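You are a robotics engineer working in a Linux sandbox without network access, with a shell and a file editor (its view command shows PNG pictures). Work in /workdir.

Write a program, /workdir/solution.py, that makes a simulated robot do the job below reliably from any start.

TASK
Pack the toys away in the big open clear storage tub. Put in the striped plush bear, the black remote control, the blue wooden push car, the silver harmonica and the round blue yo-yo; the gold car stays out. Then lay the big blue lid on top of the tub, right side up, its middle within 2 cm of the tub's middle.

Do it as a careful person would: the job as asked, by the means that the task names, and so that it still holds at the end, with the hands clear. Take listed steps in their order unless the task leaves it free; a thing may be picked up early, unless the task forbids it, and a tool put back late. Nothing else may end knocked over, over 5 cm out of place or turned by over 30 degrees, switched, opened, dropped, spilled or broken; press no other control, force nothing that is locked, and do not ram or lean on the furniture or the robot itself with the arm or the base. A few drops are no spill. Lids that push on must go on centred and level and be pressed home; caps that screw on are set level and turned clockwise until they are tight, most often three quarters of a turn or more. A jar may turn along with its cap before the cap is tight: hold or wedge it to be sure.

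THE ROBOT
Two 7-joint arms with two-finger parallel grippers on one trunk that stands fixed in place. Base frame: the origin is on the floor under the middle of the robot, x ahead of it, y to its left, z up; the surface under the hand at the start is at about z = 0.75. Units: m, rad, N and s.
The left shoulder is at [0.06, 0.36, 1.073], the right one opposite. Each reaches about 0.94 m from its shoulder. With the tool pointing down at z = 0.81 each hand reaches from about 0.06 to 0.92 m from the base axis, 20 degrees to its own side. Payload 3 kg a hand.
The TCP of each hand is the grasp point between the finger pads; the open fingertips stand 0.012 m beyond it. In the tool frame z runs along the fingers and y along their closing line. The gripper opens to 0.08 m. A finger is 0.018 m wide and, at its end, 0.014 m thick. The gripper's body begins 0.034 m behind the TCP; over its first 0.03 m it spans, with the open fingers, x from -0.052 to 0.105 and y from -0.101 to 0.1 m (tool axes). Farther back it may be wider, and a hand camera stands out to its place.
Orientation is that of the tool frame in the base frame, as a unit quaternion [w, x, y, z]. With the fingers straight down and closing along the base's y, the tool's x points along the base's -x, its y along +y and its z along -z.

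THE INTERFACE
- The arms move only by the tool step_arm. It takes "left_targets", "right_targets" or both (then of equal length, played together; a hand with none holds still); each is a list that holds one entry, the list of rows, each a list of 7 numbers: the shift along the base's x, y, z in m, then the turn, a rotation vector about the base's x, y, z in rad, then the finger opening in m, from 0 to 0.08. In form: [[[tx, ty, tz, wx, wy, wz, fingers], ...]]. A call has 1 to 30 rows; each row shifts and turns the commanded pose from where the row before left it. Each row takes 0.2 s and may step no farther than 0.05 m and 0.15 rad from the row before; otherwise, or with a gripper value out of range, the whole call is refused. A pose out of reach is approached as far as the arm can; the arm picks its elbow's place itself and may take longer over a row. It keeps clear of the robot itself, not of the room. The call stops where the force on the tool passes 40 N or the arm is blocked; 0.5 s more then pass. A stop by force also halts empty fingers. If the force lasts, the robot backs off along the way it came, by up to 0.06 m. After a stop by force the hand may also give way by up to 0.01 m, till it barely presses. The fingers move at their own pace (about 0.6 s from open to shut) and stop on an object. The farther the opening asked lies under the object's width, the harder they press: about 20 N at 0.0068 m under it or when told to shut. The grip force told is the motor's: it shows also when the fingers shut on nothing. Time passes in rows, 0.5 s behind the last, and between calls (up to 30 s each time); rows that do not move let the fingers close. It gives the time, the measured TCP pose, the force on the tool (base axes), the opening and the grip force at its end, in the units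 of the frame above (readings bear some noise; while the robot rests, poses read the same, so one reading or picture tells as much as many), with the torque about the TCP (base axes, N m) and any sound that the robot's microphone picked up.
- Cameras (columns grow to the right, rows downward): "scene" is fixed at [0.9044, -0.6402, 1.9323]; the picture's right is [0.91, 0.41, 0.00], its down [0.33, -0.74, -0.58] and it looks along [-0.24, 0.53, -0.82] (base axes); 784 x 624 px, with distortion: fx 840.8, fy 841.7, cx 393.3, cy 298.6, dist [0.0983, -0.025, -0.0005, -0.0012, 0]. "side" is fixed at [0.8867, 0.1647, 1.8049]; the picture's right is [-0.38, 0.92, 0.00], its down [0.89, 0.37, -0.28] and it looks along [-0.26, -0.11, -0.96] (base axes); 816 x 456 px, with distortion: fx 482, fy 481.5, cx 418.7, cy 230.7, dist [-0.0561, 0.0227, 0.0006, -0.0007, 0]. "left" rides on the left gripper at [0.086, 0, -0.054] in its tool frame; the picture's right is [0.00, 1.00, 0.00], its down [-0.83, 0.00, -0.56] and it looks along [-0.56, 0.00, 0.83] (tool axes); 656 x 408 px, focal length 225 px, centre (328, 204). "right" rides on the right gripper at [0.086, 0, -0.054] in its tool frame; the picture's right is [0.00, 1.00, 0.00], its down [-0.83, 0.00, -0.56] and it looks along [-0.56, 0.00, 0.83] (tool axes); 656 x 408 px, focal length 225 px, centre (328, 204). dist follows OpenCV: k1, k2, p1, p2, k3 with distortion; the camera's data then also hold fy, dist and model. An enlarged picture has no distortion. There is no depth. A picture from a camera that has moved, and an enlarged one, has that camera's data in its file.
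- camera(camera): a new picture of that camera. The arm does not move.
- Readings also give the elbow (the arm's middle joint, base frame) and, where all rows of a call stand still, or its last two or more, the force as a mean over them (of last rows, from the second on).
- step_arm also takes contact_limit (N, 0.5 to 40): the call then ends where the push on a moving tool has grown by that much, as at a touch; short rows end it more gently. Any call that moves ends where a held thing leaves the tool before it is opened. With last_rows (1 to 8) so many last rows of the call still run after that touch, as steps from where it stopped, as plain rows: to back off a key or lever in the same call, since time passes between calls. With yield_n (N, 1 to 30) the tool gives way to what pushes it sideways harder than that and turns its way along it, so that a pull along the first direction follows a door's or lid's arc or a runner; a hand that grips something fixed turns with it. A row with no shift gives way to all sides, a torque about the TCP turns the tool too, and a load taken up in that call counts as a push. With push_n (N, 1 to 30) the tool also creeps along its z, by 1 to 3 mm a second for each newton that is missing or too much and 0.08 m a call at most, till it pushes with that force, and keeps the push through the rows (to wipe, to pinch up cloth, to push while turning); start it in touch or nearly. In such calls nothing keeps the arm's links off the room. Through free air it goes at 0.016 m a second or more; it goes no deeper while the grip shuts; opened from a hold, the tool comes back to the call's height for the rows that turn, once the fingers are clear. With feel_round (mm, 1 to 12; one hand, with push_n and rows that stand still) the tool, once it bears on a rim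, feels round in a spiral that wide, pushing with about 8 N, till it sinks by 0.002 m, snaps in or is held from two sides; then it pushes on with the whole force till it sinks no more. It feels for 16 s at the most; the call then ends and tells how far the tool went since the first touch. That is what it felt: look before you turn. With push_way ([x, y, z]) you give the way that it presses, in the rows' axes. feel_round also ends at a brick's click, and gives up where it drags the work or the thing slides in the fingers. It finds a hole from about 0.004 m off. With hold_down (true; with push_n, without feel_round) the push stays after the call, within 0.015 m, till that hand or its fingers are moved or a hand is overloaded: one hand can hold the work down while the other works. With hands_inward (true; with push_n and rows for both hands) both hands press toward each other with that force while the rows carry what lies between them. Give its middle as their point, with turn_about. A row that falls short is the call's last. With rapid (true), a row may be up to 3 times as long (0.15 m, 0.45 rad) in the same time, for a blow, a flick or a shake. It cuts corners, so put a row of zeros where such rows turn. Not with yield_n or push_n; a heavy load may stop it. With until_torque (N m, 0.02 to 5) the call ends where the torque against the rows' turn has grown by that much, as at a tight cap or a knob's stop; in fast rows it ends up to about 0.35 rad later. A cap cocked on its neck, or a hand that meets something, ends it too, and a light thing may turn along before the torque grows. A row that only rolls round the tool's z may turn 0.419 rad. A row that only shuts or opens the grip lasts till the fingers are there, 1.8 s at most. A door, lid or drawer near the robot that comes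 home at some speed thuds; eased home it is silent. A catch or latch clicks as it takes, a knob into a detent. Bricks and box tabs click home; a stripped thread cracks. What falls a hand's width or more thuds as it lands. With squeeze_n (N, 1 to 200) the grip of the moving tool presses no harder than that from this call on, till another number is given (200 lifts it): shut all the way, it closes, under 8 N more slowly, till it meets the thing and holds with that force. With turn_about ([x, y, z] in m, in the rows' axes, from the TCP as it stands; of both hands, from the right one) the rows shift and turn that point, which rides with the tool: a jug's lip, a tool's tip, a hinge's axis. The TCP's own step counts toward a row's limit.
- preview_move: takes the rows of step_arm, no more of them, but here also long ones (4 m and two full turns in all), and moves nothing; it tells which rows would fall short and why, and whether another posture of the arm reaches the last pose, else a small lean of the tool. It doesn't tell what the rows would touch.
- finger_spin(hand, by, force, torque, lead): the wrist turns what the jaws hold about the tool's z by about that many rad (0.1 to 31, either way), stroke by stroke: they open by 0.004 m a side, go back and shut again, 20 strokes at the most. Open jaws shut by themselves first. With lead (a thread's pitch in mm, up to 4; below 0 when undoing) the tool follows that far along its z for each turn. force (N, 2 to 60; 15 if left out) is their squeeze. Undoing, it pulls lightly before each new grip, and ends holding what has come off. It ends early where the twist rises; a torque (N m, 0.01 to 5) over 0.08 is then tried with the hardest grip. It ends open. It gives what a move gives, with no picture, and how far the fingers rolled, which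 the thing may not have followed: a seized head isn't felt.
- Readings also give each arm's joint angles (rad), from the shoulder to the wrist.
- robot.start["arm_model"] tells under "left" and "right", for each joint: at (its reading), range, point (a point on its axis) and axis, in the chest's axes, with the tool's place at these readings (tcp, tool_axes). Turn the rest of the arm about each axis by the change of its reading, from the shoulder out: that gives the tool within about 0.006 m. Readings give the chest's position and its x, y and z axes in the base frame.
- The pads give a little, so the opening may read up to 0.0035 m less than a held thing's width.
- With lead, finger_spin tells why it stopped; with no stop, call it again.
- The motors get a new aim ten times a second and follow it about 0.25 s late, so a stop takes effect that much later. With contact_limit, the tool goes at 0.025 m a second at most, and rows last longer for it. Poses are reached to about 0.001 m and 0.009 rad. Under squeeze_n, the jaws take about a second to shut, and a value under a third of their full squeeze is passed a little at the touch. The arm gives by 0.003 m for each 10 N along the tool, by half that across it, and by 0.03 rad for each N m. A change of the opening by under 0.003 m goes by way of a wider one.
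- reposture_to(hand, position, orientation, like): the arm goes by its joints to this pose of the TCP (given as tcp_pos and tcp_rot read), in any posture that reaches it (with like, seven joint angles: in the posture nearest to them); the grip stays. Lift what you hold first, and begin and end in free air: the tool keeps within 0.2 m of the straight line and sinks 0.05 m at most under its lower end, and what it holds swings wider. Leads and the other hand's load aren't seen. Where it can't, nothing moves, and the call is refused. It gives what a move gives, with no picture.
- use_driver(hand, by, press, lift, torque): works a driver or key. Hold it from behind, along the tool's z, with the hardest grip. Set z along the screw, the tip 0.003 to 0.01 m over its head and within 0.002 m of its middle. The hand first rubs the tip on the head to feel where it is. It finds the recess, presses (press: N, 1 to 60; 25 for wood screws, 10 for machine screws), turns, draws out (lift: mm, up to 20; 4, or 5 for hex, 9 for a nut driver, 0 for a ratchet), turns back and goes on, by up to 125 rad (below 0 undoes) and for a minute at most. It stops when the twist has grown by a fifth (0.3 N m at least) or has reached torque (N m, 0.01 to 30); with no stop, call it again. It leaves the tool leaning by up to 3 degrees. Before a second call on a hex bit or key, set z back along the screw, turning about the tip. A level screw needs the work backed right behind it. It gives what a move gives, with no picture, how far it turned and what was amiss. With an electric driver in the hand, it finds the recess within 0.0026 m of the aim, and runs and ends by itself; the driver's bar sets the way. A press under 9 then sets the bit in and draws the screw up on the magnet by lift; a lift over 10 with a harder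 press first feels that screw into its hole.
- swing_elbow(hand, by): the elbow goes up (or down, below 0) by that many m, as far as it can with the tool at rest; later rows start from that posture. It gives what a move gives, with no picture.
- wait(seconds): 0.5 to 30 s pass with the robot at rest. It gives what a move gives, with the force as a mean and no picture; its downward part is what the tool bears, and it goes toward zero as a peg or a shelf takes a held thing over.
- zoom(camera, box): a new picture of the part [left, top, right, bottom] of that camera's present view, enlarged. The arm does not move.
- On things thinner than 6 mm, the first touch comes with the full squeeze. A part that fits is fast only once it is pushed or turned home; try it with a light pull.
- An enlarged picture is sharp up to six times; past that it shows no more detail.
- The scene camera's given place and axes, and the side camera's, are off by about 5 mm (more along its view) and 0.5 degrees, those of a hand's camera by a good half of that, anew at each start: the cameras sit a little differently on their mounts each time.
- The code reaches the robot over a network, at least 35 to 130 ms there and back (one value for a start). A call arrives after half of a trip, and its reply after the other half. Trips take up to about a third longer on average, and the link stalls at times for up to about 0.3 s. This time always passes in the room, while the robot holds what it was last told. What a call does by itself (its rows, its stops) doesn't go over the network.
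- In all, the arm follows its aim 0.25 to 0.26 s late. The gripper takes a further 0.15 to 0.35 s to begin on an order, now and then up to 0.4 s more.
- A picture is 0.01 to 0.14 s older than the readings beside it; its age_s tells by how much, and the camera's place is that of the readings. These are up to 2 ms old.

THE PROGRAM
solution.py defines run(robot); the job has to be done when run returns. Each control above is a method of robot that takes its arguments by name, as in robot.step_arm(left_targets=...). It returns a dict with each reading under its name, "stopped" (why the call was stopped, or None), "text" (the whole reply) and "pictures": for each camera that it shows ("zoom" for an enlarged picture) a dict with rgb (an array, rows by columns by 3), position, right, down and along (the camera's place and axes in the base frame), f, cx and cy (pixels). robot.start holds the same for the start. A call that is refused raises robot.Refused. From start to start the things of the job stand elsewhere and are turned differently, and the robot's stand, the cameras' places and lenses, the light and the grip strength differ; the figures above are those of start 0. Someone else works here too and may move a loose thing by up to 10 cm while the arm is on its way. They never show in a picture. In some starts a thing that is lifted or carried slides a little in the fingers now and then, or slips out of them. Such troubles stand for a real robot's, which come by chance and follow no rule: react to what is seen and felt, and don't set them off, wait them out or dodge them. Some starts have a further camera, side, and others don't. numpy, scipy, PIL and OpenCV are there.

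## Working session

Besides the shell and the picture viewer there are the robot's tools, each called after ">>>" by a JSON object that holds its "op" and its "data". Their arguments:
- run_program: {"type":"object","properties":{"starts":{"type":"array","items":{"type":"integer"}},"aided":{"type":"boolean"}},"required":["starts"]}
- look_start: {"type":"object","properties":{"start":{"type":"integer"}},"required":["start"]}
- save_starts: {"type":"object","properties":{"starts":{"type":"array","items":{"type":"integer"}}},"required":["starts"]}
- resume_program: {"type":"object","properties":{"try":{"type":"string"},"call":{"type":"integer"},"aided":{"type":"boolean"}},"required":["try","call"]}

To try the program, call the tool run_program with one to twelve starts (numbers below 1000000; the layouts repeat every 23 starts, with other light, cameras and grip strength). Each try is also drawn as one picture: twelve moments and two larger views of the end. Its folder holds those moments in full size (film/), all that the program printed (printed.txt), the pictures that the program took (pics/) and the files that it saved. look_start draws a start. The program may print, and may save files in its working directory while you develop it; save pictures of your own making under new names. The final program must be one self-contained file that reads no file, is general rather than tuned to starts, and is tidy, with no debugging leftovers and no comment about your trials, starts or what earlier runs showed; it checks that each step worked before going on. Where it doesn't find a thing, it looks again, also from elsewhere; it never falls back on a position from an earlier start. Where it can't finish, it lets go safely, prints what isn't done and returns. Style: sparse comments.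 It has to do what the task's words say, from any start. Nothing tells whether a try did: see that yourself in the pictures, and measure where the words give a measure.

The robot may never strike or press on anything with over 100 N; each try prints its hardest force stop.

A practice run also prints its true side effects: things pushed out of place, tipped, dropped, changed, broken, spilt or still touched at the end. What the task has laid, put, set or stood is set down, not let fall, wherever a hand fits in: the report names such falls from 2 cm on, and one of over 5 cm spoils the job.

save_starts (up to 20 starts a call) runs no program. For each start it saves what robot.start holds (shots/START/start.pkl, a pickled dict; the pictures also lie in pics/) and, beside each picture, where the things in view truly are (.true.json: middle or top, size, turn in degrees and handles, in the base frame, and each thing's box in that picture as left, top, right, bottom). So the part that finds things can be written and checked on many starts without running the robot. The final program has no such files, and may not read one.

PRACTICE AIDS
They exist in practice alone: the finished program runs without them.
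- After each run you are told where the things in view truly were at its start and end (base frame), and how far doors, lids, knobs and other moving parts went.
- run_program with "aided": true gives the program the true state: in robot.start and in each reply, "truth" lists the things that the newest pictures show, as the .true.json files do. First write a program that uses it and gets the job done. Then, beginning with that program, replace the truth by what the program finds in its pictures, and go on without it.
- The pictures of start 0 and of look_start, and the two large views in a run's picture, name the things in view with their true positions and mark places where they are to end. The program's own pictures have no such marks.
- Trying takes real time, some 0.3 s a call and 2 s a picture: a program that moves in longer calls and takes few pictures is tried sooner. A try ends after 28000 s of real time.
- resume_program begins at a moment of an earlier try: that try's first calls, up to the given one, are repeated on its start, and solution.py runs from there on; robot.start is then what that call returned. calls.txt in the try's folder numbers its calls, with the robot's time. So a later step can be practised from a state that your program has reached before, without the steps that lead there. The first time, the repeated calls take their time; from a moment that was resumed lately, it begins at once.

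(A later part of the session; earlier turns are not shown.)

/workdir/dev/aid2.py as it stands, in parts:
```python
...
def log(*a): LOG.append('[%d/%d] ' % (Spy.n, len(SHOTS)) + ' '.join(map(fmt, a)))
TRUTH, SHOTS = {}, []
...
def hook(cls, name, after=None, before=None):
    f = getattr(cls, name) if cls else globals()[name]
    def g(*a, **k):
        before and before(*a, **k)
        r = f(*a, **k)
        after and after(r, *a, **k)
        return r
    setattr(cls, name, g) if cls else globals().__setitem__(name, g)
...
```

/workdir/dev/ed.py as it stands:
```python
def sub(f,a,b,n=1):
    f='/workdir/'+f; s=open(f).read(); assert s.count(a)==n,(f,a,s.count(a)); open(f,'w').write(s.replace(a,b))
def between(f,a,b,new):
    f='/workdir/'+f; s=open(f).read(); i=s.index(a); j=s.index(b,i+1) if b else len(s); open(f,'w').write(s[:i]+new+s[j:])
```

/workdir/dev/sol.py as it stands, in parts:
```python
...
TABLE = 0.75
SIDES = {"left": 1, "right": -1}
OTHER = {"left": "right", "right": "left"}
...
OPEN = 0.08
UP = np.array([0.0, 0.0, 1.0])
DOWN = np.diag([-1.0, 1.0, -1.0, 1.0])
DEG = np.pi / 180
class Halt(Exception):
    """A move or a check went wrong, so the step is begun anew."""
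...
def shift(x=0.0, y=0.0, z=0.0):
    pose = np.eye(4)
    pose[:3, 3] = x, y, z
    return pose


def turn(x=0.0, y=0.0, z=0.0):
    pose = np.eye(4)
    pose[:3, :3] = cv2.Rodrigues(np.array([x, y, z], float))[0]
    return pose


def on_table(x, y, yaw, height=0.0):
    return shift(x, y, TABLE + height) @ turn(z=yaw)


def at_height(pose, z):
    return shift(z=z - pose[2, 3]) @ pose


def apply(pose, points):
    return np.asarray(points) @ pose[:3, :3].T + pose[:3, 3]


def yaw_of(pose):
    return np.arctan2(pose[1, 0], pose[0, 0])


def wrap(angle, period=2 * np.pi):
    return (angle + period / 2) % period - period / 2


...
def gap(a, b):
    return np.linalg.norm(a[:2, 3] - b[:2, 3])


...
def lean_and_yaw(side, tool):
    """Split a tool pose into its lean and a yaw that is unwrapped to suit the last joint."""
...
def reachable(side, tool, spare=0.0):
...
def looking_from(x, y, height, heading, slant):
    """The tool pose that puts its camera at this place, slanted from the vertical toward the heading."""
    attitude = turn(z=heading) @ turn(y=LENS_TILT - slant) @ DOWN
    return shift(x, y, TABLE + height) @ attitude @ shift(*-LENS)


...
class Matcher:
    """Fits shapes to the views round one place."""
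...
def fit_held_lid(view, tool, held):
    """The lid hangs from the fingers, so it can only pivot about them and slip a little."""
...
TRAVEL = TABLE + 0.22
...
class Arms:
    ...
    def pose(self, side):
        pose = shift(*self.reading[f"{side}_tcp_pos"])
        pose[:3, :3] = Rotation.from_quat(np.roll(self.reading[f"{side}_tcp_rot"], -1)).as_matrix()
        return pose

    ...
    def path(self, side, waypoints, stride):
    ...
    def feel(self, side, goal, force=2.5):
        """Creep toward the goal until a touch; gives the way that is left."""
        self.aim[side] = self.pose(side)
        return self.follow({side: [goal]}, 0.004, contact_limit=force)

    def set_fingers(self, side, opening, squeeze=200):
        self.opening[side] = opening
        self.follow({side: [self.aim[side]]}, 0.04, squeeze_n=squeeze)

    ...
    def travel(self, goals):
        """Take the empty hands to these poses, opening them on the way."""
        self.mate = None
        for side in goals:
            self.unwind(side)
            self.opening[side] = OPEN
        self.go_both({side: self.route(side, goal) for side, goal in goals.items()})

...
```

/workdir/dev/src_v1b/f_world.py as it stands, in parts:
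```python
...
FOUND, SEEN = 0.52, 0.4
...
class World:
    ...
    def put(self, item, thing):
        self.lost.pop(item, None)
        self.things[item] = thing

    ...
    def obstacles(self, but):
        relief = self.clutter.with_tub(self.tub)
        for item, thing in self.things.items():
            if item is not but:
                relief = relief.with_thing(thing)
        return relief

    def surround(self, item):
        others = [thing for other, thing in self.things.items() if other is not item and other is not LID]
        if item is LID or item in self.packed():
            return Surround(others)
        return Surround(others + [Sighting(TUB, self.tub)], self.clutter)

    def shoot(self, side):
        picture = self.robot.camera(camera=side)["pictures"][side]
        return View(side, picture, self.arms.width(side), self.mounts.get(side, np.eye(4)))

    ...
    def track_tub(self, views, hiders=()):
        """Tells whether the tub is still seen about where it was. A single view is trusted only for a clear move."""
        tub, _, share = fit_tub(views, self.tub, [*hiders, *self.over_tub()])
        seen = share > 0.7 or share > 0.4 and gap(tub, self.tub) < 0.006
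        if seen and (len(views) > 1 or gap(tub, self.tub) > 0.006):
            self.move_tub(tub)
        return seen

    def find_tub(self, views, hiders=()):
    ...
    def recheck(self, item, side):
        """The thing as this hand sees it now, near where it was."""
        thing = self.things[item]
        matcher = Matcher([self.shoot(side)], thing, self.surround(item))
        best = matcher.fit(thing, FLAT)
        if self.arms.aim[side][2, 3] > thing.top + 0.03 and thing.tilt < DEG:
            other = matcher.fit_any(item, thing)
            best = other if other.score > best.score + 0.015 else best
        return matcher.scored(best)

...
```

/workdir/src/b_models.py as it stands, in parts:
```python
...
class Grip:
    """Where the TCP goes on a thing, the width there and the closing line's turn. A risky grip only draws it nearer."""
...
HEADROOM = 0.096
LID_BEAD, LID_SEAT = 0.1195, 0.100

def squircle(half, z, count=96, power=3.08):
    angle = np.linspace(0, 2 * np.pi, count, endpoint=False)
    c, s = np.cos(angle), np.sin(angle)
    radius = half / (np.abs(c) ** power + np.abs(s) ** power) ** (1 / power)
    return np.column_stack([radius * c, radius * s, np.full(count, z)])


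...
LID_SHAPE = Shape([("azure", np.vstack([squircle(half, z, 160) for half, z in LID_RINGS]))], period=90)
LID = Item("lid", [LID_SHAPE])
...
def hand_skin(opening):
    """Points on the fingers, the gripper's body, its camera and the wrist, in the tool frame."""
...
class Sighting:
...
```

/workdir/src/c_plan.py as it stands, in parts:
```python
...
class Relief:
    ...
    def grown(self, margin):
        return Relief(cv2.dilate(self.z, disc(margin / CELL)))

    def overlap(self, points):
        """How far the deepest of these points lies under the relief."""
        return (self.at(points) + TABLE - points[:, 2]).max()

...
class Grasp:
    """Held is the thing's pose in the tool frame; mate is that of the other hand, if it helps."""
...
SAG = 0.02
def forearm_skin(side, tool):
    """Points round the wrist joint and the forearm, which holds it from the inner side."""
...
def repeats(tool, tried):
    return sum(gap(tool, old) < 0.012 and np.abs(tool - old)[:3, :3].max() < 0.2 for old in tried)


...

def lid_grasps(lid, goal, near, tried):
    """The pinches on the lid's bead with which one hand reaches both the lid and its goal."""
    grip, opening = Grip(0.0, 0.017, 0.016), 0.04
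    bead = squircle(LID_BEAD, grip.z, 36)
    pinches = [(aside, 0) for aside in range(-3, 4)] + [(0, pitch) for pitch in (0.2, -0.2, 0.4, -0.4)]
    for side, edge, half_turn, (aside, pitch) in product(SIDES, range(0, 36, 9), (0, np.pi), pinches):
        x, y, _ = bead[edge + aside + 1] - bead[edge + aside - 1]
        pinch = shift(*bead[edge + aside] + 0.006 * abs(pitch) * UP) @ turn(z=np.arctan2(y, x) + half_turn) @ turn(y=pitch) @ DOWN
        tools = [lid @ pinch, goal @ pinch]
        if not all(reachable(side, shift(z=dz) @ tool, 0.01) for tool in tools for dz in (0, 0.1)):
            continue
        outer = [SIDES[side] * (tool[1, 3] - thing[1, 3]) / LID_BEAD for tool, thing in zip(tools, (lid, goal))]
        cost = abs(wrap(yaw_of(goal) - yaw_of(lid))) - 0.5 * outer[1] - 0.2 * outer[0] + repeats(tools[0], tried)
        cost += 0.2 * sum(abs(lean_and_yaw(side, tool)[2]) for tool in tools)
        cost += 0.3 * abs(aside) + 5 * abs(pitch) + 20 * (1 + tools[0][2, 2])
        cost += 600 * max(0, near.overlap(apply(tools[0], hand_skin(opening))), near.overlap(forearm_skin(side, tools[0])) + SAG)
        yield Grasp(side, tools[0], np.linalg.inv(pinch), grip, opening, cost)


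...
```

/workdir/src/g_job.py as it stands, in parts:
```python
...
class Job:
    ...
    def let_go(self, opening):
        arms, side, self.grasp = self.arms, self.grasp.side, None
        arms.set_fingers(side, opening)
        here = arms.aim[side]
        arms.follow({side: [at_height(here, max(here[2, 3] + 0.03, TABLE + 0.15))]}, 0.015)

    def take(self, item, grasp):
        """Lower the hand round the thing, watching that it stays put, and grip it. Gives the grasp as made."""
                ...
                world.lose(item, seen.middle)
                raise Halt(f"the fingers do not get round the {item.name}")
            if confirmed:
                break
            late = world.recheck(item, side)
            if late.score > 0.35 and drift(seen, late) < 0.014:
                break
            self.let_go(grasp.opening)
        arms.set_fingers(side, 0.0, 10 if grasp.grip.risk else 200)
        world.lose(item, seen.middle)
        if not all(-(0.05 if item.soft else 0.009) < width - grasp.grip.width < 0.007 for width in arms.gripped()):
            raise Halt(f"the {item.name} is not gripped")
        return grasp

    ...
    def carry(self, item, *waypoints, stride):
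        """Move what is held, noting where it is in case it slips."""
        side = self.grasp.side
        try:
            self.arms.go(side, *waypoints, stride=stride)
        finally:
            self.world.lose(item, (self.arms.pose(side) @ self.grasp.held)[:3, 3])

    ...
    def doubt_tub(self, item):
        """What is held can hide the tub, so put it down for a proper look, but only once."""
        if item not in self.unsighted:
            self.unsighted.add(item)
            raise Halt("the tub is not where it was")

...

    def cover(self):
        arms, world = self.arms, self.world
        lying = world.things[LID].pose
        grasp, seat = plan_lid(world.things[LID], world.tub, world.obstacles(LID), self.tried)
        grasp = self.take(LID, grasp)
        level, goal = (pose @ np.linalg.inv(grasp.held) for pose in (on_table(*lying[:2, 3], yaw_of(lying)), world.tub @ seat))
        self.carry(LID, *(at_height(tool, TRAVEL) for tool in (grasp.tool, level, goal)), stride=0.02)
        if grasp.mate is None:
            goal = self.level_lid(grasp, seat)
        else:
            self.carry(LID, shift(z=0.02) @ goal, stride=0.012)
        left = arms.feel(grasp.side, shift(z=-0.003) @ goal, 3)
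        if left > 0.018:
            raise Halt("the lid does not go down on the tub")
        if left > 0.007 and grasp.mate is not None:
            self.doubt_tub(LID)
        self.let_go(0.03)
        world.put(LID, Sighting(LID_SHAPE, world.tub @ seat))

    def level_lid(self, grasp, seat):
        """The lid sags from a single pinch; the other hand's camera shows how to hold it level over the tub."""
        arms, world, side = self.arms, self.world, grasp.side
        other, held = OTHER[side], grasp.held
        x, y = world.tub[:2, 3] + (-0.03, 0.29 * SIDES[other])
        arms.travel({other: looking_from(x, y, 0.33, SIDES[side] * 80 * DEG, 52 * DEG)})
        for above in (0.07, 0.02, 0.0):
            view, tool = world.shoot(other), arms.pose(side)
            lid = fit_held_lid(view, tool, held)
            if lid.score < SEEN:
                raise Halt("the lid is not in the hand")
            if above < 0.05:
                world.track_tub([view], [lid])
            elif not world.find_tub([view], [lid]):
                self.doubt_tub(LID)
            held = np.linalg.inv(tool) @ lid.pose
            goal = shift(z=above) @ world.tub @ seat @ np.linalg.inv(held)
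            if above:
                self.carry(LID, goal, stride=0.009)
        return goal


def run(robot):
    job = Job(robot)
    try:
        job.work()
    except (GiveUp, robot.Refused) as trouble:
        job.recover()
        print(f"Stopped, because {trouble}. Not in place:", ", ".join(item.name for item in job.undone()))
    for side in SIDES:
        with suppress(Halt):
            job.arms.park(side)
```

>>> {"op": "run_program", "data": {"starts": [12,122,154,131], "aided": true}}

```text
start 12: the program ran to its end; ended at 214 s after 131 calls; force stops 0; side effects: none; picture: runs/033_start12/film.png
truly, at the start (base frame, m): striped plush bear middle [0.666, -0.042, 0.78]; clear storage tub middle [0.565, 0.298, 0.804], turned -88.0 degrees; blue wooden push car middle [0.823, 0.409, 0.785], turned 92.0 degrees; black remote control middle [0.823, -0.047, 0.765], turned -55.0 degrees; yo-yo middle [0.803, 0.07, 0.768], turned 51.0 degrees; harmonica middle [0.731, 0.117, 0.76], turned -88.0 degrees; blue tub lid middle [0.42, -0.037, 0.757], turned -90.0 degrees; battery middle [0.61, 0.485, 0.761], turned 3.0 degrees; battery middle [0.61, 0.52, 0.761], turned 0.0 degrees; white battery tray middle [0.61, 0.52, 0.757], turned -90.0 degrees; battery middle [0.61, 0.555, 0.761], turned -3.0 degrees; kitchen scale tare button middle [0.779, 0.52, 0.769], slid to -0.0 (shut 0.0, open 0.002)
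truly, at the end (base frame, m): striped plush bear middle [0.666, -0.042, 0.78]; clear storage tub middle [0.565, 0.298, 0.804], turned -88.0 degrees; blue wooden push car middle [0.823, 0.409, 0.785], turned 92.0 degrees; black remote control middle [0.823, -0.047, 0.765], turned -55.0 degrees; yo-yo middle [0.803, 0.07, 0.768], turned 51.0 degrees; harmonica middle [0.731, 0.117, 0.76], turned -88.0 degrees; blue tub lid middle [0.42, -0.118, 0.757], turned -90.0 degrees; rear axle middle [0.713, -0.279, 0.765], turned to -0.0 degrees (shut 0.0, open 360.0); gold toy car middle [0.765, -0.278, 0.781], turned -89.0 degrees; left car door middle [0.77, -0.244, 0.779], turned to 0.0 degrees (shut 0.0, open 60.0); right car door middle [0.771, -0.311, 0.779], turned to 0.0 degrees (shut 0.0, open 60.0); small steel screwdriver middle [0.741, -0.383, 0.754], turned -149.0 degrees; orange forward key middle [0.791, -0.029, 0.767], slid to -0.0 (shut 0.0, open 0.002); black reverse key middle [0.81, -0.053, 0.766], slid to -0.0 (shut 0.0, open 0.002); left front wheel middle [0.817, -0.241, 0.765], turned to 0.0 degrees (shut 0.0, open 360.0)
truly, parts that move: kitchen scale tare button slides from 0 (shut) to 2 (open) mm: -0 at the start, -0 to -0 on the way, -0 at the end; surface spray bottle trigger turns from 0 (shut) to 20 (open) degrees: -0 at the start, -0 to -0 on the way, -0 at the end; rear axle turns from 0 (shut) to 360 (open) degrees: -0 at the start, -0 to -0 on the way, -0 at the end; left car door turns from 0 (shut) to 60 (open) degrees: 0 at the start, 0 to 0 on the way, 0 at the end; left front wheel turns from 0 (shut) to 360 (open) degrees: 0 at the start, 0 to 0 on the way, 0 at the end; orange forward key slides from 0 (shut) to 2 (open) mm: -0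 at the start, -0 to -0 on the way, -0 at the end; black reverse key slides from 0 (shut) to 2 (open) mm: -0 at the start, -0 to -0 on the way, -0 at the end; right car door turns from 0 (shut) to 60 (open) degrees: 0 at the start, 0 to 0 on the way, 0 at the end

start 122: the program ran to its end; ended at 216 s after 129 calls; force stops 1, the hardest at 40 N; side effects: blue tub lid was let fall 5 cm into its place; picture: runs/033_start122/film.png
truly, at the start (base frame, m): striped plush bear middle [0.641, -0.214, 0.78]; clear storage tub middle [0.57, 0.151, 0.804], turned 86.0 degrees; blue wooden push car middle [0.742, 0.348, 0.785], turned -33.0 degrees; black remote control middle [0.771, -0.181, 0.765], turned -108.0 degrees; yo-yo middle [0.884, 0.127, 0.768], turned 110.0 degrees; harmonica middle [0.884, 0.028, 0.76], turned 141.0 degrees; blue tub lid middle [0.401, -0.14, 0.757], turned -90.0 degrees; battery middle [0.56, 0.435, 0.761], turned 3.0 degrees; rear push car wheels middle [0.71, 0.369, 0.766], turned to 0.0 degrees (shut 0.0, open 360.0); black reverse key middle [0.758, -0.175, 0.766], slid to -0.0 (shut 0.0, open 0.002); battery middle [0.56, 0.47, 0.761], turned 0.0 degrees; left car door middle [0.751, -0.348, 0.779], turned to 0.0 degrees (shut 0.0, open 60.0); white battery tray middle [0.56, 0.47, 0.757], turned -90.0 degrees; orange forward key middle [0.766, -0.145, 0.767], slid to -0.0 (shut 0.0, open 0.002); rear axle middle [0.694, -0.382, 0.765], turned to -0.0 degrees (shut 0.0, open 360.0); front push car wheels middle [0.774, 0.327, 0.766], turned to 0.0 degrees (shut 0.0, open 360.0)
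truly, at the end (base frame, m): striped plush bear middle [0.641, -0.214, 0.78]; clear storage tub middle [0.57, 0.151, 0.804], turned 86.0 degrees; blue wooden push car middle [0.742, 0.348, 0.785], turned -33.0 degrees; black remote control middle [0.771, -0.181, 0.765], turned -108.0 degrees; yo-yo middle [0.884, 0.127, 0.768], turned 110.0 degrees; harmonica middle [0.884, 0.028, 0.76], turned 141.0 degrees; blue tub lid middle [0.403, -0.191, 0.757], turned -91.0 degrees; rear axle middle [0.694, -0.382, 0.765], turned to -0.0 degrees (shut 0.0, open 360.0); left car door middle [0.751, -0.348, 0.779], turned to 0.0 degrees (shut 0.0, open 60.0); gold toy car middle [0.746, -0.381, 0.781], turned -89.0 degrees; right car door middle [0.752, -0.415, 0.779], turned to 0.0 degrees (shut 0.0, open 60.0); black reverse key middle [0.758, -0.175, 0.766], slid to -0.0 (shut 0.0, open 0.002); orange forward key middle [0.766, -0.145, 0.767], slid to -0.0 (shut 0.0, open 0.002); small steel screwdriver middle [0.721, -0.485, 0.754], turned -149.0 degrees; left front wheel middle [0.798, -0.344, 0.765], turned to 0.0 degrees (shut 0.0, open 360.0)
truly, parts that move: rear push car wheels turns from 0 (shut) to 360 (open) degrees: 0 at the start, 0 to 0 on the way, 0 at the end; black reverse key slides from 0 (shut) to 2 (open) mm: -0 at the start, -0 to -0 on the way, -0 at the end; left car door turns from 0 (shut) to 60 (open) degrees: 0 at the start, 0 to 0 on the way, 0 at the end; orange forward key slides from 0 (shut) to 2 (open) mm: -0 at the start, -0 to -0 on the way, -0 at the end; rear axle turns from 0 (shut) to 360 (open) degrees: -0 at the start, -0 to -0 on the way, -0 at the end; front push car wheels turns from 0 (shut) to 360 (open) degrees: 0 at the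 start, 0 to 0 on the way, 0 at the end; surface spray bottle trigger turns from 0 (shut) to 20 (open) degrees: -0 at the start, -0 to -0 on the way, -0 at the end; kitchen scale tare button slides from 0 (shut) to 2 (open) mm: -0 at the start, -0 to -0 on the way, -0 at the end

start 154: the program ran to its end; ended at 243 s after 140 calls; force stops 1, the hardest at 40 N; side effects: none; picture: runs/033_start154/film.png
truly, at the start (base frame, m): striped plush bear middle [0.587, -0.162, 0.78]; clear storage tub middle [0.556, 0.192, 0.804], turned 172.0 degrees; blue wooden push car middle [0.773, 0.149, 0.785], turned 87.0 degrees; black remote control middle [0.756, -0.26, 0.765], turned -6.0 degrees; yo-yo middle [0.896, 0.031, 0.768], turned 78.0 degrees; harmonica middle [0.768, -0.097, 0.76], turned 129.0 degrees; blue tub lid middle [0.37, -0.23, 0.757], turned -90.0 degrees
truly, at the end (base frame, m): striped plush bear middle [0.587, -0.162, 0.78]; clear storage tub middle [0.556, 0.192, 0.804], turned 172.0 degrees; blue wooden push car middle [0.773, 0.149, 0.785], turned 87.0 degrees; black remote control middle [0.756, -0.26, 0.765], turned -6.0 degrees; yo-yo middle [0.896, 0.031, 0.768], turned 78.0 degrees; harmonica middle [0.768, -0.097, 0.76], turned 129.0 degrees; blue tub lid middle [0.367, -0.21, 0.757], turned -85.0 degrees; rear axle middle [0.663, -0.471, 0.765], turned to -0.0 degrees (shut 0.0, open 360.0); orange forward key middle [0.722, -0.272, 0.767], slid to -0.0 (shut 0.0, open 0.002); left car door middle [0.72, -0.437, 0.779], turned to 0.0 degrees (shut 0.0, open 60.0); gold toy car middle [0.715, -0.47, 0.781], turned -89.0 degrees; right car door middle [0.721, -0.504, 0.779], turned to 0.0 degrees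 (shut 0.0, open 60.0); left front wheel middle [0.767, -0.433, 0.765], turned to 0.0 degrees (shut 0.0, open 360.0); small steel screwdriver middle [0.69, -0.575, 0.754], turned -149.0 degrees
truly, parts that move: surface spray bottle trigger turns from 0 (shut) to 20 (open) degrees: -0 at the start, -0 to -0 on the way, -0 at the end; rear axle turns from 0 (shut) to 360 (open) degrees: -0 at the start, -0 to -0 on the way, -0 at the end; right car door turns from 0 (shut) to 60 (open) degrees: 0 at the start, 0 to 0 on the way, 0 at the end; left car door turns from 0 (shut) to 60 (open) degrees: 0 at the start, 0 to 0 on the way, 0 at the end; left front wheel turns from 0 (shut) to 360 (open) degrees: 0 at the start, 0 to 0 on the way, 0 at the end; orange forward key slides from 0 (shut) to 2 (open) mm: -0 at the start, -0 to -0 on the way, -0 at the end

start 131: the program ran to its end; ended at 227 s after 134 calls; force stops 1, the hardest at 40 N; side effects: none; picture: runs/033_start131/film.png
truly, at the start (base frame, m): striped plush bear middle [0.587, -0.162, 0.78]; clear storage tub middle [0.556, 0.192, 0.804], turned 172.0 degrees; blue wooden push car middle [0.773, 0.149, 0.785], turned 87.0 degrees; black remote control middle [0.756, -0.26, 0.765], turned -6.0 degrees; yo-yo middle [0.896, 0.031, 0.768], turned 78.0 degrees; harmonica middle [0.768, -0.097, 0.76], turned 129.0 degrees; blue tub lid middle [0.37, -0.23, 0.757], turned -90.0 degrees; orange forward key middle [0.722, -0.272, 0.767], slid to -0.0 (shut 0.0, open 0.002); black reverse key middle [0.753, -0.274, 0.766], slid to -0.0 (shut 0.0, open 0.002); left car door middle [0.72, -0.437, 0.779], turned to 0.0 degrees (shut 0.0, open 60.0)
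truly, at the end (base frame, m): striped plush bear middle [0.587, -0.162, 0.78]; clear storage tub middle [0.556, 0.192, 0.804], turned 172.0 degrees; blue wooden push car middle [0.773, 0.149, 0.785], turned 87.0 degrees; black remote control middle [0.756, -0.26, 0.765], turned -6.0 degrees; yo-yo middle [0.896, 0.031, 0.768], turned 78.0 degrees; harmonica middle [0.768, -0.097, 0.76], turned 129.0 degrees; blue tub lid middle [0.365, -0.236, 0.757], turned -85.0 degrees; rear axle middle [0.663, -0.471, 0.765], turned to -0.0 degrees (shut 0.0, open 360.0); left car door middle [0.72, -0.437, 0.779], turned to 0.0 degrees (shut 0.0, open 60.0); gold toy car middle [0.715, -0.47, 0.781], turned -89.0 degrees; orange forward key middle [0.722, -0.272, 0.767], slid to -0.0 (shut 0.0, open 0.002); right car door middle [0.721, -0.504, 0.779], turned to 0.0 degrees (shut 0.0, open 60.0); black reverse key middle [0.753, -0.274, 0.766], slid to -0.0 (shut 0.0, open 0.002); small steel screwdriver middle [0.69, -0.575, 0.754], turned -149.0 degrees; left front wheel middle [0.767, -0.433, 0.765], turned to 0.0 degrees (shut 0.0, open 360.0)
truly, parts that move: orange forward key slides from 0 (shut) to 2 (open) mm: -0 at the start, -0 to -0 on the way, -0 at the end; black reverse key slides from 0 (shut) to 2 (open) mm: -0 at the start, -0 to -0 on the way, -0 at the end; left car door turns from 0 (shut) to 60 (open) degrees: 0 at the start, 0 to 0 on the way, 0 at the end; surface spray bottle trigger turns from 0 (shut) to 20 (open) degrees: -0 at the start, -0 to -0 on the way, -0 at the end; rear axle turns from 0 (shut) to 360 (open) degrees: -0 at the start, -0 to -0 on the way, -0 at the end; right car door turns from 0 (shut) to 60 (open) degrees: 0 at the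 start, 0 to 0 on the way, 0 at the end; left front wheel turns from 0 (shut) to 360 (open) degrees: 0 at the start, 0 to 0 on the way, 0 at the end
```

```bash
cd /workdir; for d in runs/033_*; do echo == $d; cat $d/log.txt; done
```

```text
== runs/033_start12
sq 200 dz 0.005 z 0.7723 0.7719 F [0.4, 1.7, -0.2] g 23.2 | 11.4,11.6 z-15 t0 | 11.4,11.6 z-15 t0 | 11.4,11.6 z-15 t0 | 0.0,11.5 z-33 t9! | 0.0,11.5 z-34 t9 | 0.0,0.0 z-146 t0!
sq 200 dz 0.005 z 0.7718 0.7724 F [-0.1, 2.0, 0.7] g 23.1 | 11.5,11.5 z-15 t0 | 0.0,11.4 z-34 t8 | 0.0,11.4 z-34 t8! | 0.0,11.4 z-33 t8 | 0.0,11.4 z-34 t8 | 0.0,11.4 z-33 t8 | 0.0,11.0 z-25 t4
sq 10 dz 0.005 z 0.773 0.7722 F [-0.5, -0.5, 0.3] g 8.2 | 11.5,11.6 z-16 t0 | 11.5,11.6 z-16 t0 | 11.5,11.6 z-16 t0 | 11.5,11.6 z-16 t1 | 11.5,11.6 z-16 t0 | 11.4,11.6 z-16 t0 | 11.4,11.6 z-15 t0
sq 200 dz 0.007 z 0.7753 0.7756 F [-1.2, 3.2, 3.3] g 23.0 | 11.1,11.0 z-18 t0 | 0.0,0.0 z-23 t0!
sq 200 dz 0.005 z 0.7713 0.7711 F [0.6, 1.1, 2.2] g 22.3 | 13.7,14.0 z-14 t0 | 11.3,11.2 z-16 t0 | 11.3,11.2 z-16 t1 | 11.3,11.2 z-16 t1 | 11.3,11.2 z-16 t0 | 11.3,11.2 z-17 t1 | 11.3,11.2 z-16 t0
== runs/033_start122
sq 200 dz 0.005 z 0.7728 0.772 F [0.3, 0.8, -0.4] g 31.4 | 11.3,11.2 z-15 t0! | 11.3,11.2 z-15 t0 | 11.3,11.2 z-16 t0 | 11.3,11.2 z-16 t0 | 11.3,11.2 z-15 t0 | 11.2,11.2 z-16 t0 | 11.2,11.2 z-15 t0
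sq 200 dz 0.005 z 0.7716 0.7719 F [-0.2, 1.3, -0.2] g 30.9 | 11.2,11.2 z-15 t0 | 11.2,11.1 z-15 t0 | 0.0,12.0 z-112 t0! | 0.0,0.0 z-145 t0
sq 10 dz 0.005 z 0.7726 0.7714 F [-0.5, 0.7, 0.2] g 8.2 | 11.8,14.2 z-15 t0 | 11.8,11.8 z-16 t0 | 11.8,11.8 z-15 t1 | 11.8,11.8 z-15 t1 | 11.7,11.8 z-15 t1 | 11.8,11.8 z-15 t0 | 11.7,11.8 z-16 t0
sq 200 dz 0.007 z 0.7735 0.7764 F [-0.4, 1.2, 0.8] g 31.7 | 11.1,0.0 z-18 t0 | 11.1,0.0 z-42 t11 | 0.1,0.0 z-86 t0!
sq 200 dz 0.005 z 0.7725 0.7717 F [0.8, 2.4, 0.2] g 31.0 | 11.5,11.2 z-15 t0 | 0.0,11.1 z-25 t5! | 0.0,11.1 z-25 t5 | 0.0,11.1 z-26 t5 | 0.0,11.1 z-25 t5 | 0.0,11.1 z-24 t5 | 0.0,11.1 z-24 t4
== runs/033_start131
sq 200 dz 0.005 z 0.7722 0.7718 F [-2.5, 1.8, 0.0] g 27.4 | 11.0,11.1 z-15 t0 | 10.9,11.1 z-15 t0 | 10.9,11.1 z-15 t0 | 10.9,11.1 z-15 t0 | 11.0,11.1 z-15 t0 | 11.0,11.0 z-15 t0 | 11.0,11.0 z-15 t0
sq 200 dz 0.005 z 0.7718 0.7726 F [-1.1, 1.1, -0.4] g 27.0 | 11.3,10.9 z-15 t0 | 11.3,10.9 z-15 t0 | 10.7,10.8 z-16 t1 | 10.7,10.8 z-16 t1 | 0.0,10.7 z-30 t7! | 0.0,10.7 z-31 t7 | 0.0,10.7 z-25 t4
sq 10 dz 0.005 z 0.773 0.7715 F [0.8, 0.6, 2.6] g 10.9 | 11.2,11.4 z-15 t0 | 11.2,11.4 z-15 t0 | 11.2,11.4 z-15 t0 | 11.2,11.4 z-15 t0 | 11.2,11.3 z-16 t0 | 11.2,11.3 z-16 t0 | 11.2,11.3 z-15 t0
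sq 200 dz 0.007 z 0.7742 0.7765 F [-0.6, -0.2, -0.4] g 27.0 | 10.8,0.0 z-18 t0! | 0.0,0.0 z-44 t0!
sq 200 dz 0.005 z 0.7725 0.772 F [0.3, -1.7, 0.3] g 26.9 | 11.2,11.2 z-15 t0 | 11.1,11.2 z-15 t0 | 11.1,11.2 z-15 t0 | 11.1,11.2 z-15 t0 | 11.2,11.2 z-16 t0 | 11.1,0.0 z-28 t6! | 11.1,0.0 z-26 t4
== runs/033_start154
sq 200 dz 0.005 z 0.7719 0.7723 F [-0.6, 4.7, 6.1] g 42.7 | 10.9,10.8 z-15 t0 | 10.9,10.8 z-15 t0 | 10.9,10.8 z-16 t0 | 10.9,10.8 z-15 t0 | 10.9,10.7 z-15 t0 | 10.9,10.8 z-16 t0 | 10.9,10.6 z-15 t0
sq 200 dz 0.005 z 0.7718 0.7721 F [-0.2, 0.7, -0.1] g 43.0 | 10.7,10.5 z-15 t0! | 10.6,10.5 z-15 t0 | 10.6,10.5 z-15 t0 | 10.6,10.5 z-15 t0 | 10.6,10.5 z-15 t0 | 10.6,10.5 z-15 t1 | 10.6,10.5 z-14 t0
sq 10 dz 0.005 z 0.7709 0.7723 F [-1.5, 6.4, 1.3] g 11.4 | 13.6,11.6 z-15 t0 | 13.5,11.6 z-14 t0 | 13.6,11.6 z-15 t0 | 13.6,11.6 z-15 t0 | 12.0,11.6 z-15 t0 | 11.9,11.6 z-15 t0 | 11.9,11.6 z-15 t0
sq 200 dz 0.007 z 0.7745 0.7741 F [-1.3, -1.1, -0.1] g 43.0 | 10.4,10.5 z-17 t0 | 0.1,10.4 z-27 t4! | 0.1,0.1 z-71 t0!
sq 200 dz 0.005 z 0.7721 0.7727 F [-0.4, 3.2, 0.9] g 42.9 | 11.4,11.1 z-15 t0 | 11.3,11.1 z-16 t0 | 11.3,11.0 z-15 t0 | 11.3,11.1 z-16 t1 | 11.3,11.0 z-15 t0 | 11.3,11.0 z-15 t0 | 11.3,11.0 z-15 t0
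```

```bash
cd /workdir; python - <<'P'
import sys; sys.path.insert(0,'dev')
from ed import *
between('src/c_plan.py','def lid_grasps(',None,'''# One hand needs the bead's whole height against the lid's leverage. Two take its upright top, where they do not creep.
ONE_HANDED = Grip(0.0, 0.017, 0.016), [(0, pitch) for pitch in (0, 0.2, -0.2, 0.4, -0.4)]
TWO_HANDED = Grip(0.0, 0.0214, 0.012, leeway=0.004), [(aside, 0) for aside in range(-3, 4)]


def lid_grasps(lid, goal, near, tried, grip, ways):
    """The pinches on the bead that reach both the lid and its goal; a way is a place along an edge and a pitch."""
    bead, opening = squircle(LID_BEAD, grip.z, 36), 0.04
    for side, edge, half_turn, (aside, pitch) in product(SIDES, range(0, 36, 9), (0, np.pi), ways):
        x, y, _ = bead[edge + aside + 1] - bead[edge + aside - 1]
        pinch = shift(*bead[edge + aside] + 0.006 * abs(pitch) * UP) @ turn(z=np.arctan2(y, x) + half_turn) @ turn(y=pitch) @ DOWN
        tools = [lid @ pinch, goal @ pinch]
        if not all(reachable(side, shift(z=dz) @ tool, 0.01) for tool in tools for dz in (0, 0.1)):
            continue
        outer = [SIDES[side] * (tool[1, 3] - thing[1, 3]) / LID_BEAD for tool, thing in zip(tools, (lid, goal))]
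        cost = abs(wrap(yaw_of(goal) - yaw_of(lid))) - 0.5 * outer[1] - 0.2 * outer[0] + 0.3 * abs(aside)
        cost += 0.2 * sum(abs(lean_and_yaw(side, tool)[2]) for tool in tools) + repeats(tools[0], tried)
        cost += 5 * abs(pitch) + 20 * (1 + tools[0][2, 2])
        cost += 600 * max(0, near.overlap(apply(tools[0], hand_skin(opening))), near.overlap(forearm_skin(side, tools[0])) + SAG)
        yield Grasp(side, tools[0], np.linalg.inv(pinch), grip, opening, cost)


def elbow_room(pair, lid):
    """The least distance between the two arms as they hold the lid in this pose."""
    tools = {grasp.side: lid @ np.linalg.inv(grasp.held) for grasp in pair}
    left, right = (np.vstack([apply(tool, hand_skin(OPEN)), forearm_skin(side, tool)]) for side, tool in tools.items())
    return cdist(left[::3], right[::3]).min()


def plan_lid(lid, tub, others, tried):
    """A grasp on the lid, with both hands on opposite edges where they fit, and the lid's pose on the tub."""
    near, plans = others.grown(0.012), []
    for quarter in range(4):
        seat = shift(z=LID_SEAT) @ turn(z=quarter * np.pi / 2)
        ends = lid.pose, tub @ seat
        plans += [(replace(grasp, cost=grasp.cost + 8), seat) for grasp in lid_grasps(*ends, near, tried, *ONE_HANDED)]
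        if lid.top > TABLE + 0.02:
            continue
        for first, second in combinations(lid_grasps(*ends, near, tried, *TWO_HANDED), 2):
            if first.side != second.side and gap((first.tool + second.tool) / 2, lid.pose) < 0.002:
                room = min(elbow_room((first, second), pose) for pose in ends)
                cost = first.cost + second.cost + 600 * max(0, 0.035 - room)
                plans.append((replace(first, cost=cost, mate=np.linalg.inv(first.tool) @ second.tool), seat))
    if not plans:
        raise Halt("no hand reaches both the lid and the tub")
    return min(plans, key=lambda plan: plan[0].cost)
''')
sub('src/b_models.py','LID_BEAD, LID_SEAT = 0.1195,','LID_BEAD, LID_SEAT = 0.12,')
f='src/g_job.py'
sub(f,'10 if grasp.grip.risk else 200','10 if grasp.grip.risk or grasp.mate is not None else 200')
between(f,'    def cover(','\n\ndef run(','''    def cover(self):
        world = self.world
        grasp, seat = plan_lid(world.things[LID], world.tub, world.obstacles(LID), self.tried)
        bring = self.bring_lid_alone if grasp.mate is None else self.bring_lid
        goal = bring(self.take(LID, grasp), seat)
        left = self.arms.feel(grasp.side, shift(z=-0.003) @ goal, 3)
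        if left > 0.018:
            raise Halt("the lid does not go down on the tub")
        if left > 0.009 and grasp.mate is not None:
            self.doubt_tub(LID)
        self.let_go(0.03)
        world.put(LID, Sighting(LID_SHAPE, world.tub @ seat))

    def bring_lid(self, grasp, seat):
        """Carry the lid with both hands to just over its seat; gives the tool's pose at the seat."""
        goal = self.world.tub @ seat @ np.linalg.inv(grasp.held)
        self.arms.set_fingers(grasp.side, 0.0, 30)
        self.carry(LID, *(at_height(tool, TABLE + 0.165) for tool in (grasp.tool, goal)), shift(z=0.02) @ goal, stride=0.02)
        return goal

    def bring_lid_alone(self, grasp, seat):
        """The same with one hand, from which the lid sags; the other hand's camera shows how to level it."""
        arms, world, side = self.arms, self.world, grasp.side
        other, held, lying = OTHER[side], grasp.held, grasp.tool @ grasp.held
        level, goal = (pose @ np.linalg.inv(held) for pose in (on_table(*lying[:2, 3], yaw_of(lying)), world.tub @ seat))
        self.carry(LID, *(at_height(tool, TRAVEL) for tool in (grasp.tool, level, goal)), stride=0.02)
        x, y = world.tub[:2, 3] + (-0.03, 0.29 * SIDES[other])
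        arms.travel({other: looking_from(x, y, 0.33, SIDES[side] * 80 * DEG, 52 * DEG)})
        for above in (0.07, 0.02, 0.0):
            view, tool = world.shoot(other), arms.pose(side)
            lid = fit_held_lid(view, tool, held)
            if lid.score < SEEN:
                raise Halt("the lid is not in the hand")
            if above < 0.05:
                world.track_tub([view], [lid])
            elif not world.find_tub([view], [lid]):
                self.doubt_tub(LID)
            held = np.linalg.inv(tool) @ lid.pose
            goal = shift(z=above) @ world.tub @ seat @ np.linalg.inv(held)
            if above:
                self.carry(LID, goal, stride=0.009)
        return goal
''')
f='src/f_world.py'
sub(f,'''        """The thing as this hand sees it now, near where it was."""
        thing = self.things[item]
        matcher = Matcher([self.shoot(side)], thing, self.surround(item))''','''        """The thing as this hand and its mate see it now, near where it was."""
        thing, hands = self.things[item], [side] if self.arms.mate is None else SIDES
        matcher = Matcher(map(self.shoot, hands), thing, self.surround(item))''')
P
dev/build.sh; python /tmp/pl.py | cut -c1-50 | awk '{printf "%s %s %s b%s t%s; ", $1,$3,$4,$6,$8}'
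cat > dev/e14.py <<'P'


def state(tag, a):
    o = a.reading; t = TRUTH['blue tub lid']
    log('     ', tag, *[f"{s[0]}: w {o[s + '_width']} z {o[s + '_tcp_pos'][2]} off {((a.pose(s) - a.aim[s])[:3, 3] * 1000).round()} F {np.array(o[s + '_contact_force']).round()} j3 {o[s + '_joint angles'][2]}" for s in SIDES], (o['stopped'] or '')[:40])
hook(Arms, 'follow', lambda r, a, *x, **k: a.mate is not None and not a.opening['left'] and state('%.3f' % r, a))
P
dev/build.sh dev/truthpose.py dev/aid2.py dev/e14.py; python -c "import solution"
```

```text
0 True 0.42 b90 t-21; 1 True 0.07 b90 t12; 2 True 0.24 b100 t0; 3 True 1.1 b90 t38; 4 True 1.64 b150 t-14; 5 True -0.24 b90 t-4; 6 True 1.18 b110 t7; 7 True -0.24 b90 t-4; 8 True 0.25 b100 t0; 9 True 0.86 b110 t0; 10 True 0.99 b90 t34; 11 True 0.72 b100 t16; 12 True -0.33 b90 t2; 13 True -0.23 b90 t4; 14 True 1.2 b100 t24; 15 True 0.22 b100 t0; 16 True 0.47 b100 t-8; 17 True 0.23 b100 t0; 18 True 2.13 b150 t-30; 19 True 0.86 b110 t0; 20 True 0.36 b90 t19; 21 True 0.84 b100 t16; 22 True 1.33 b120 t4; 
```

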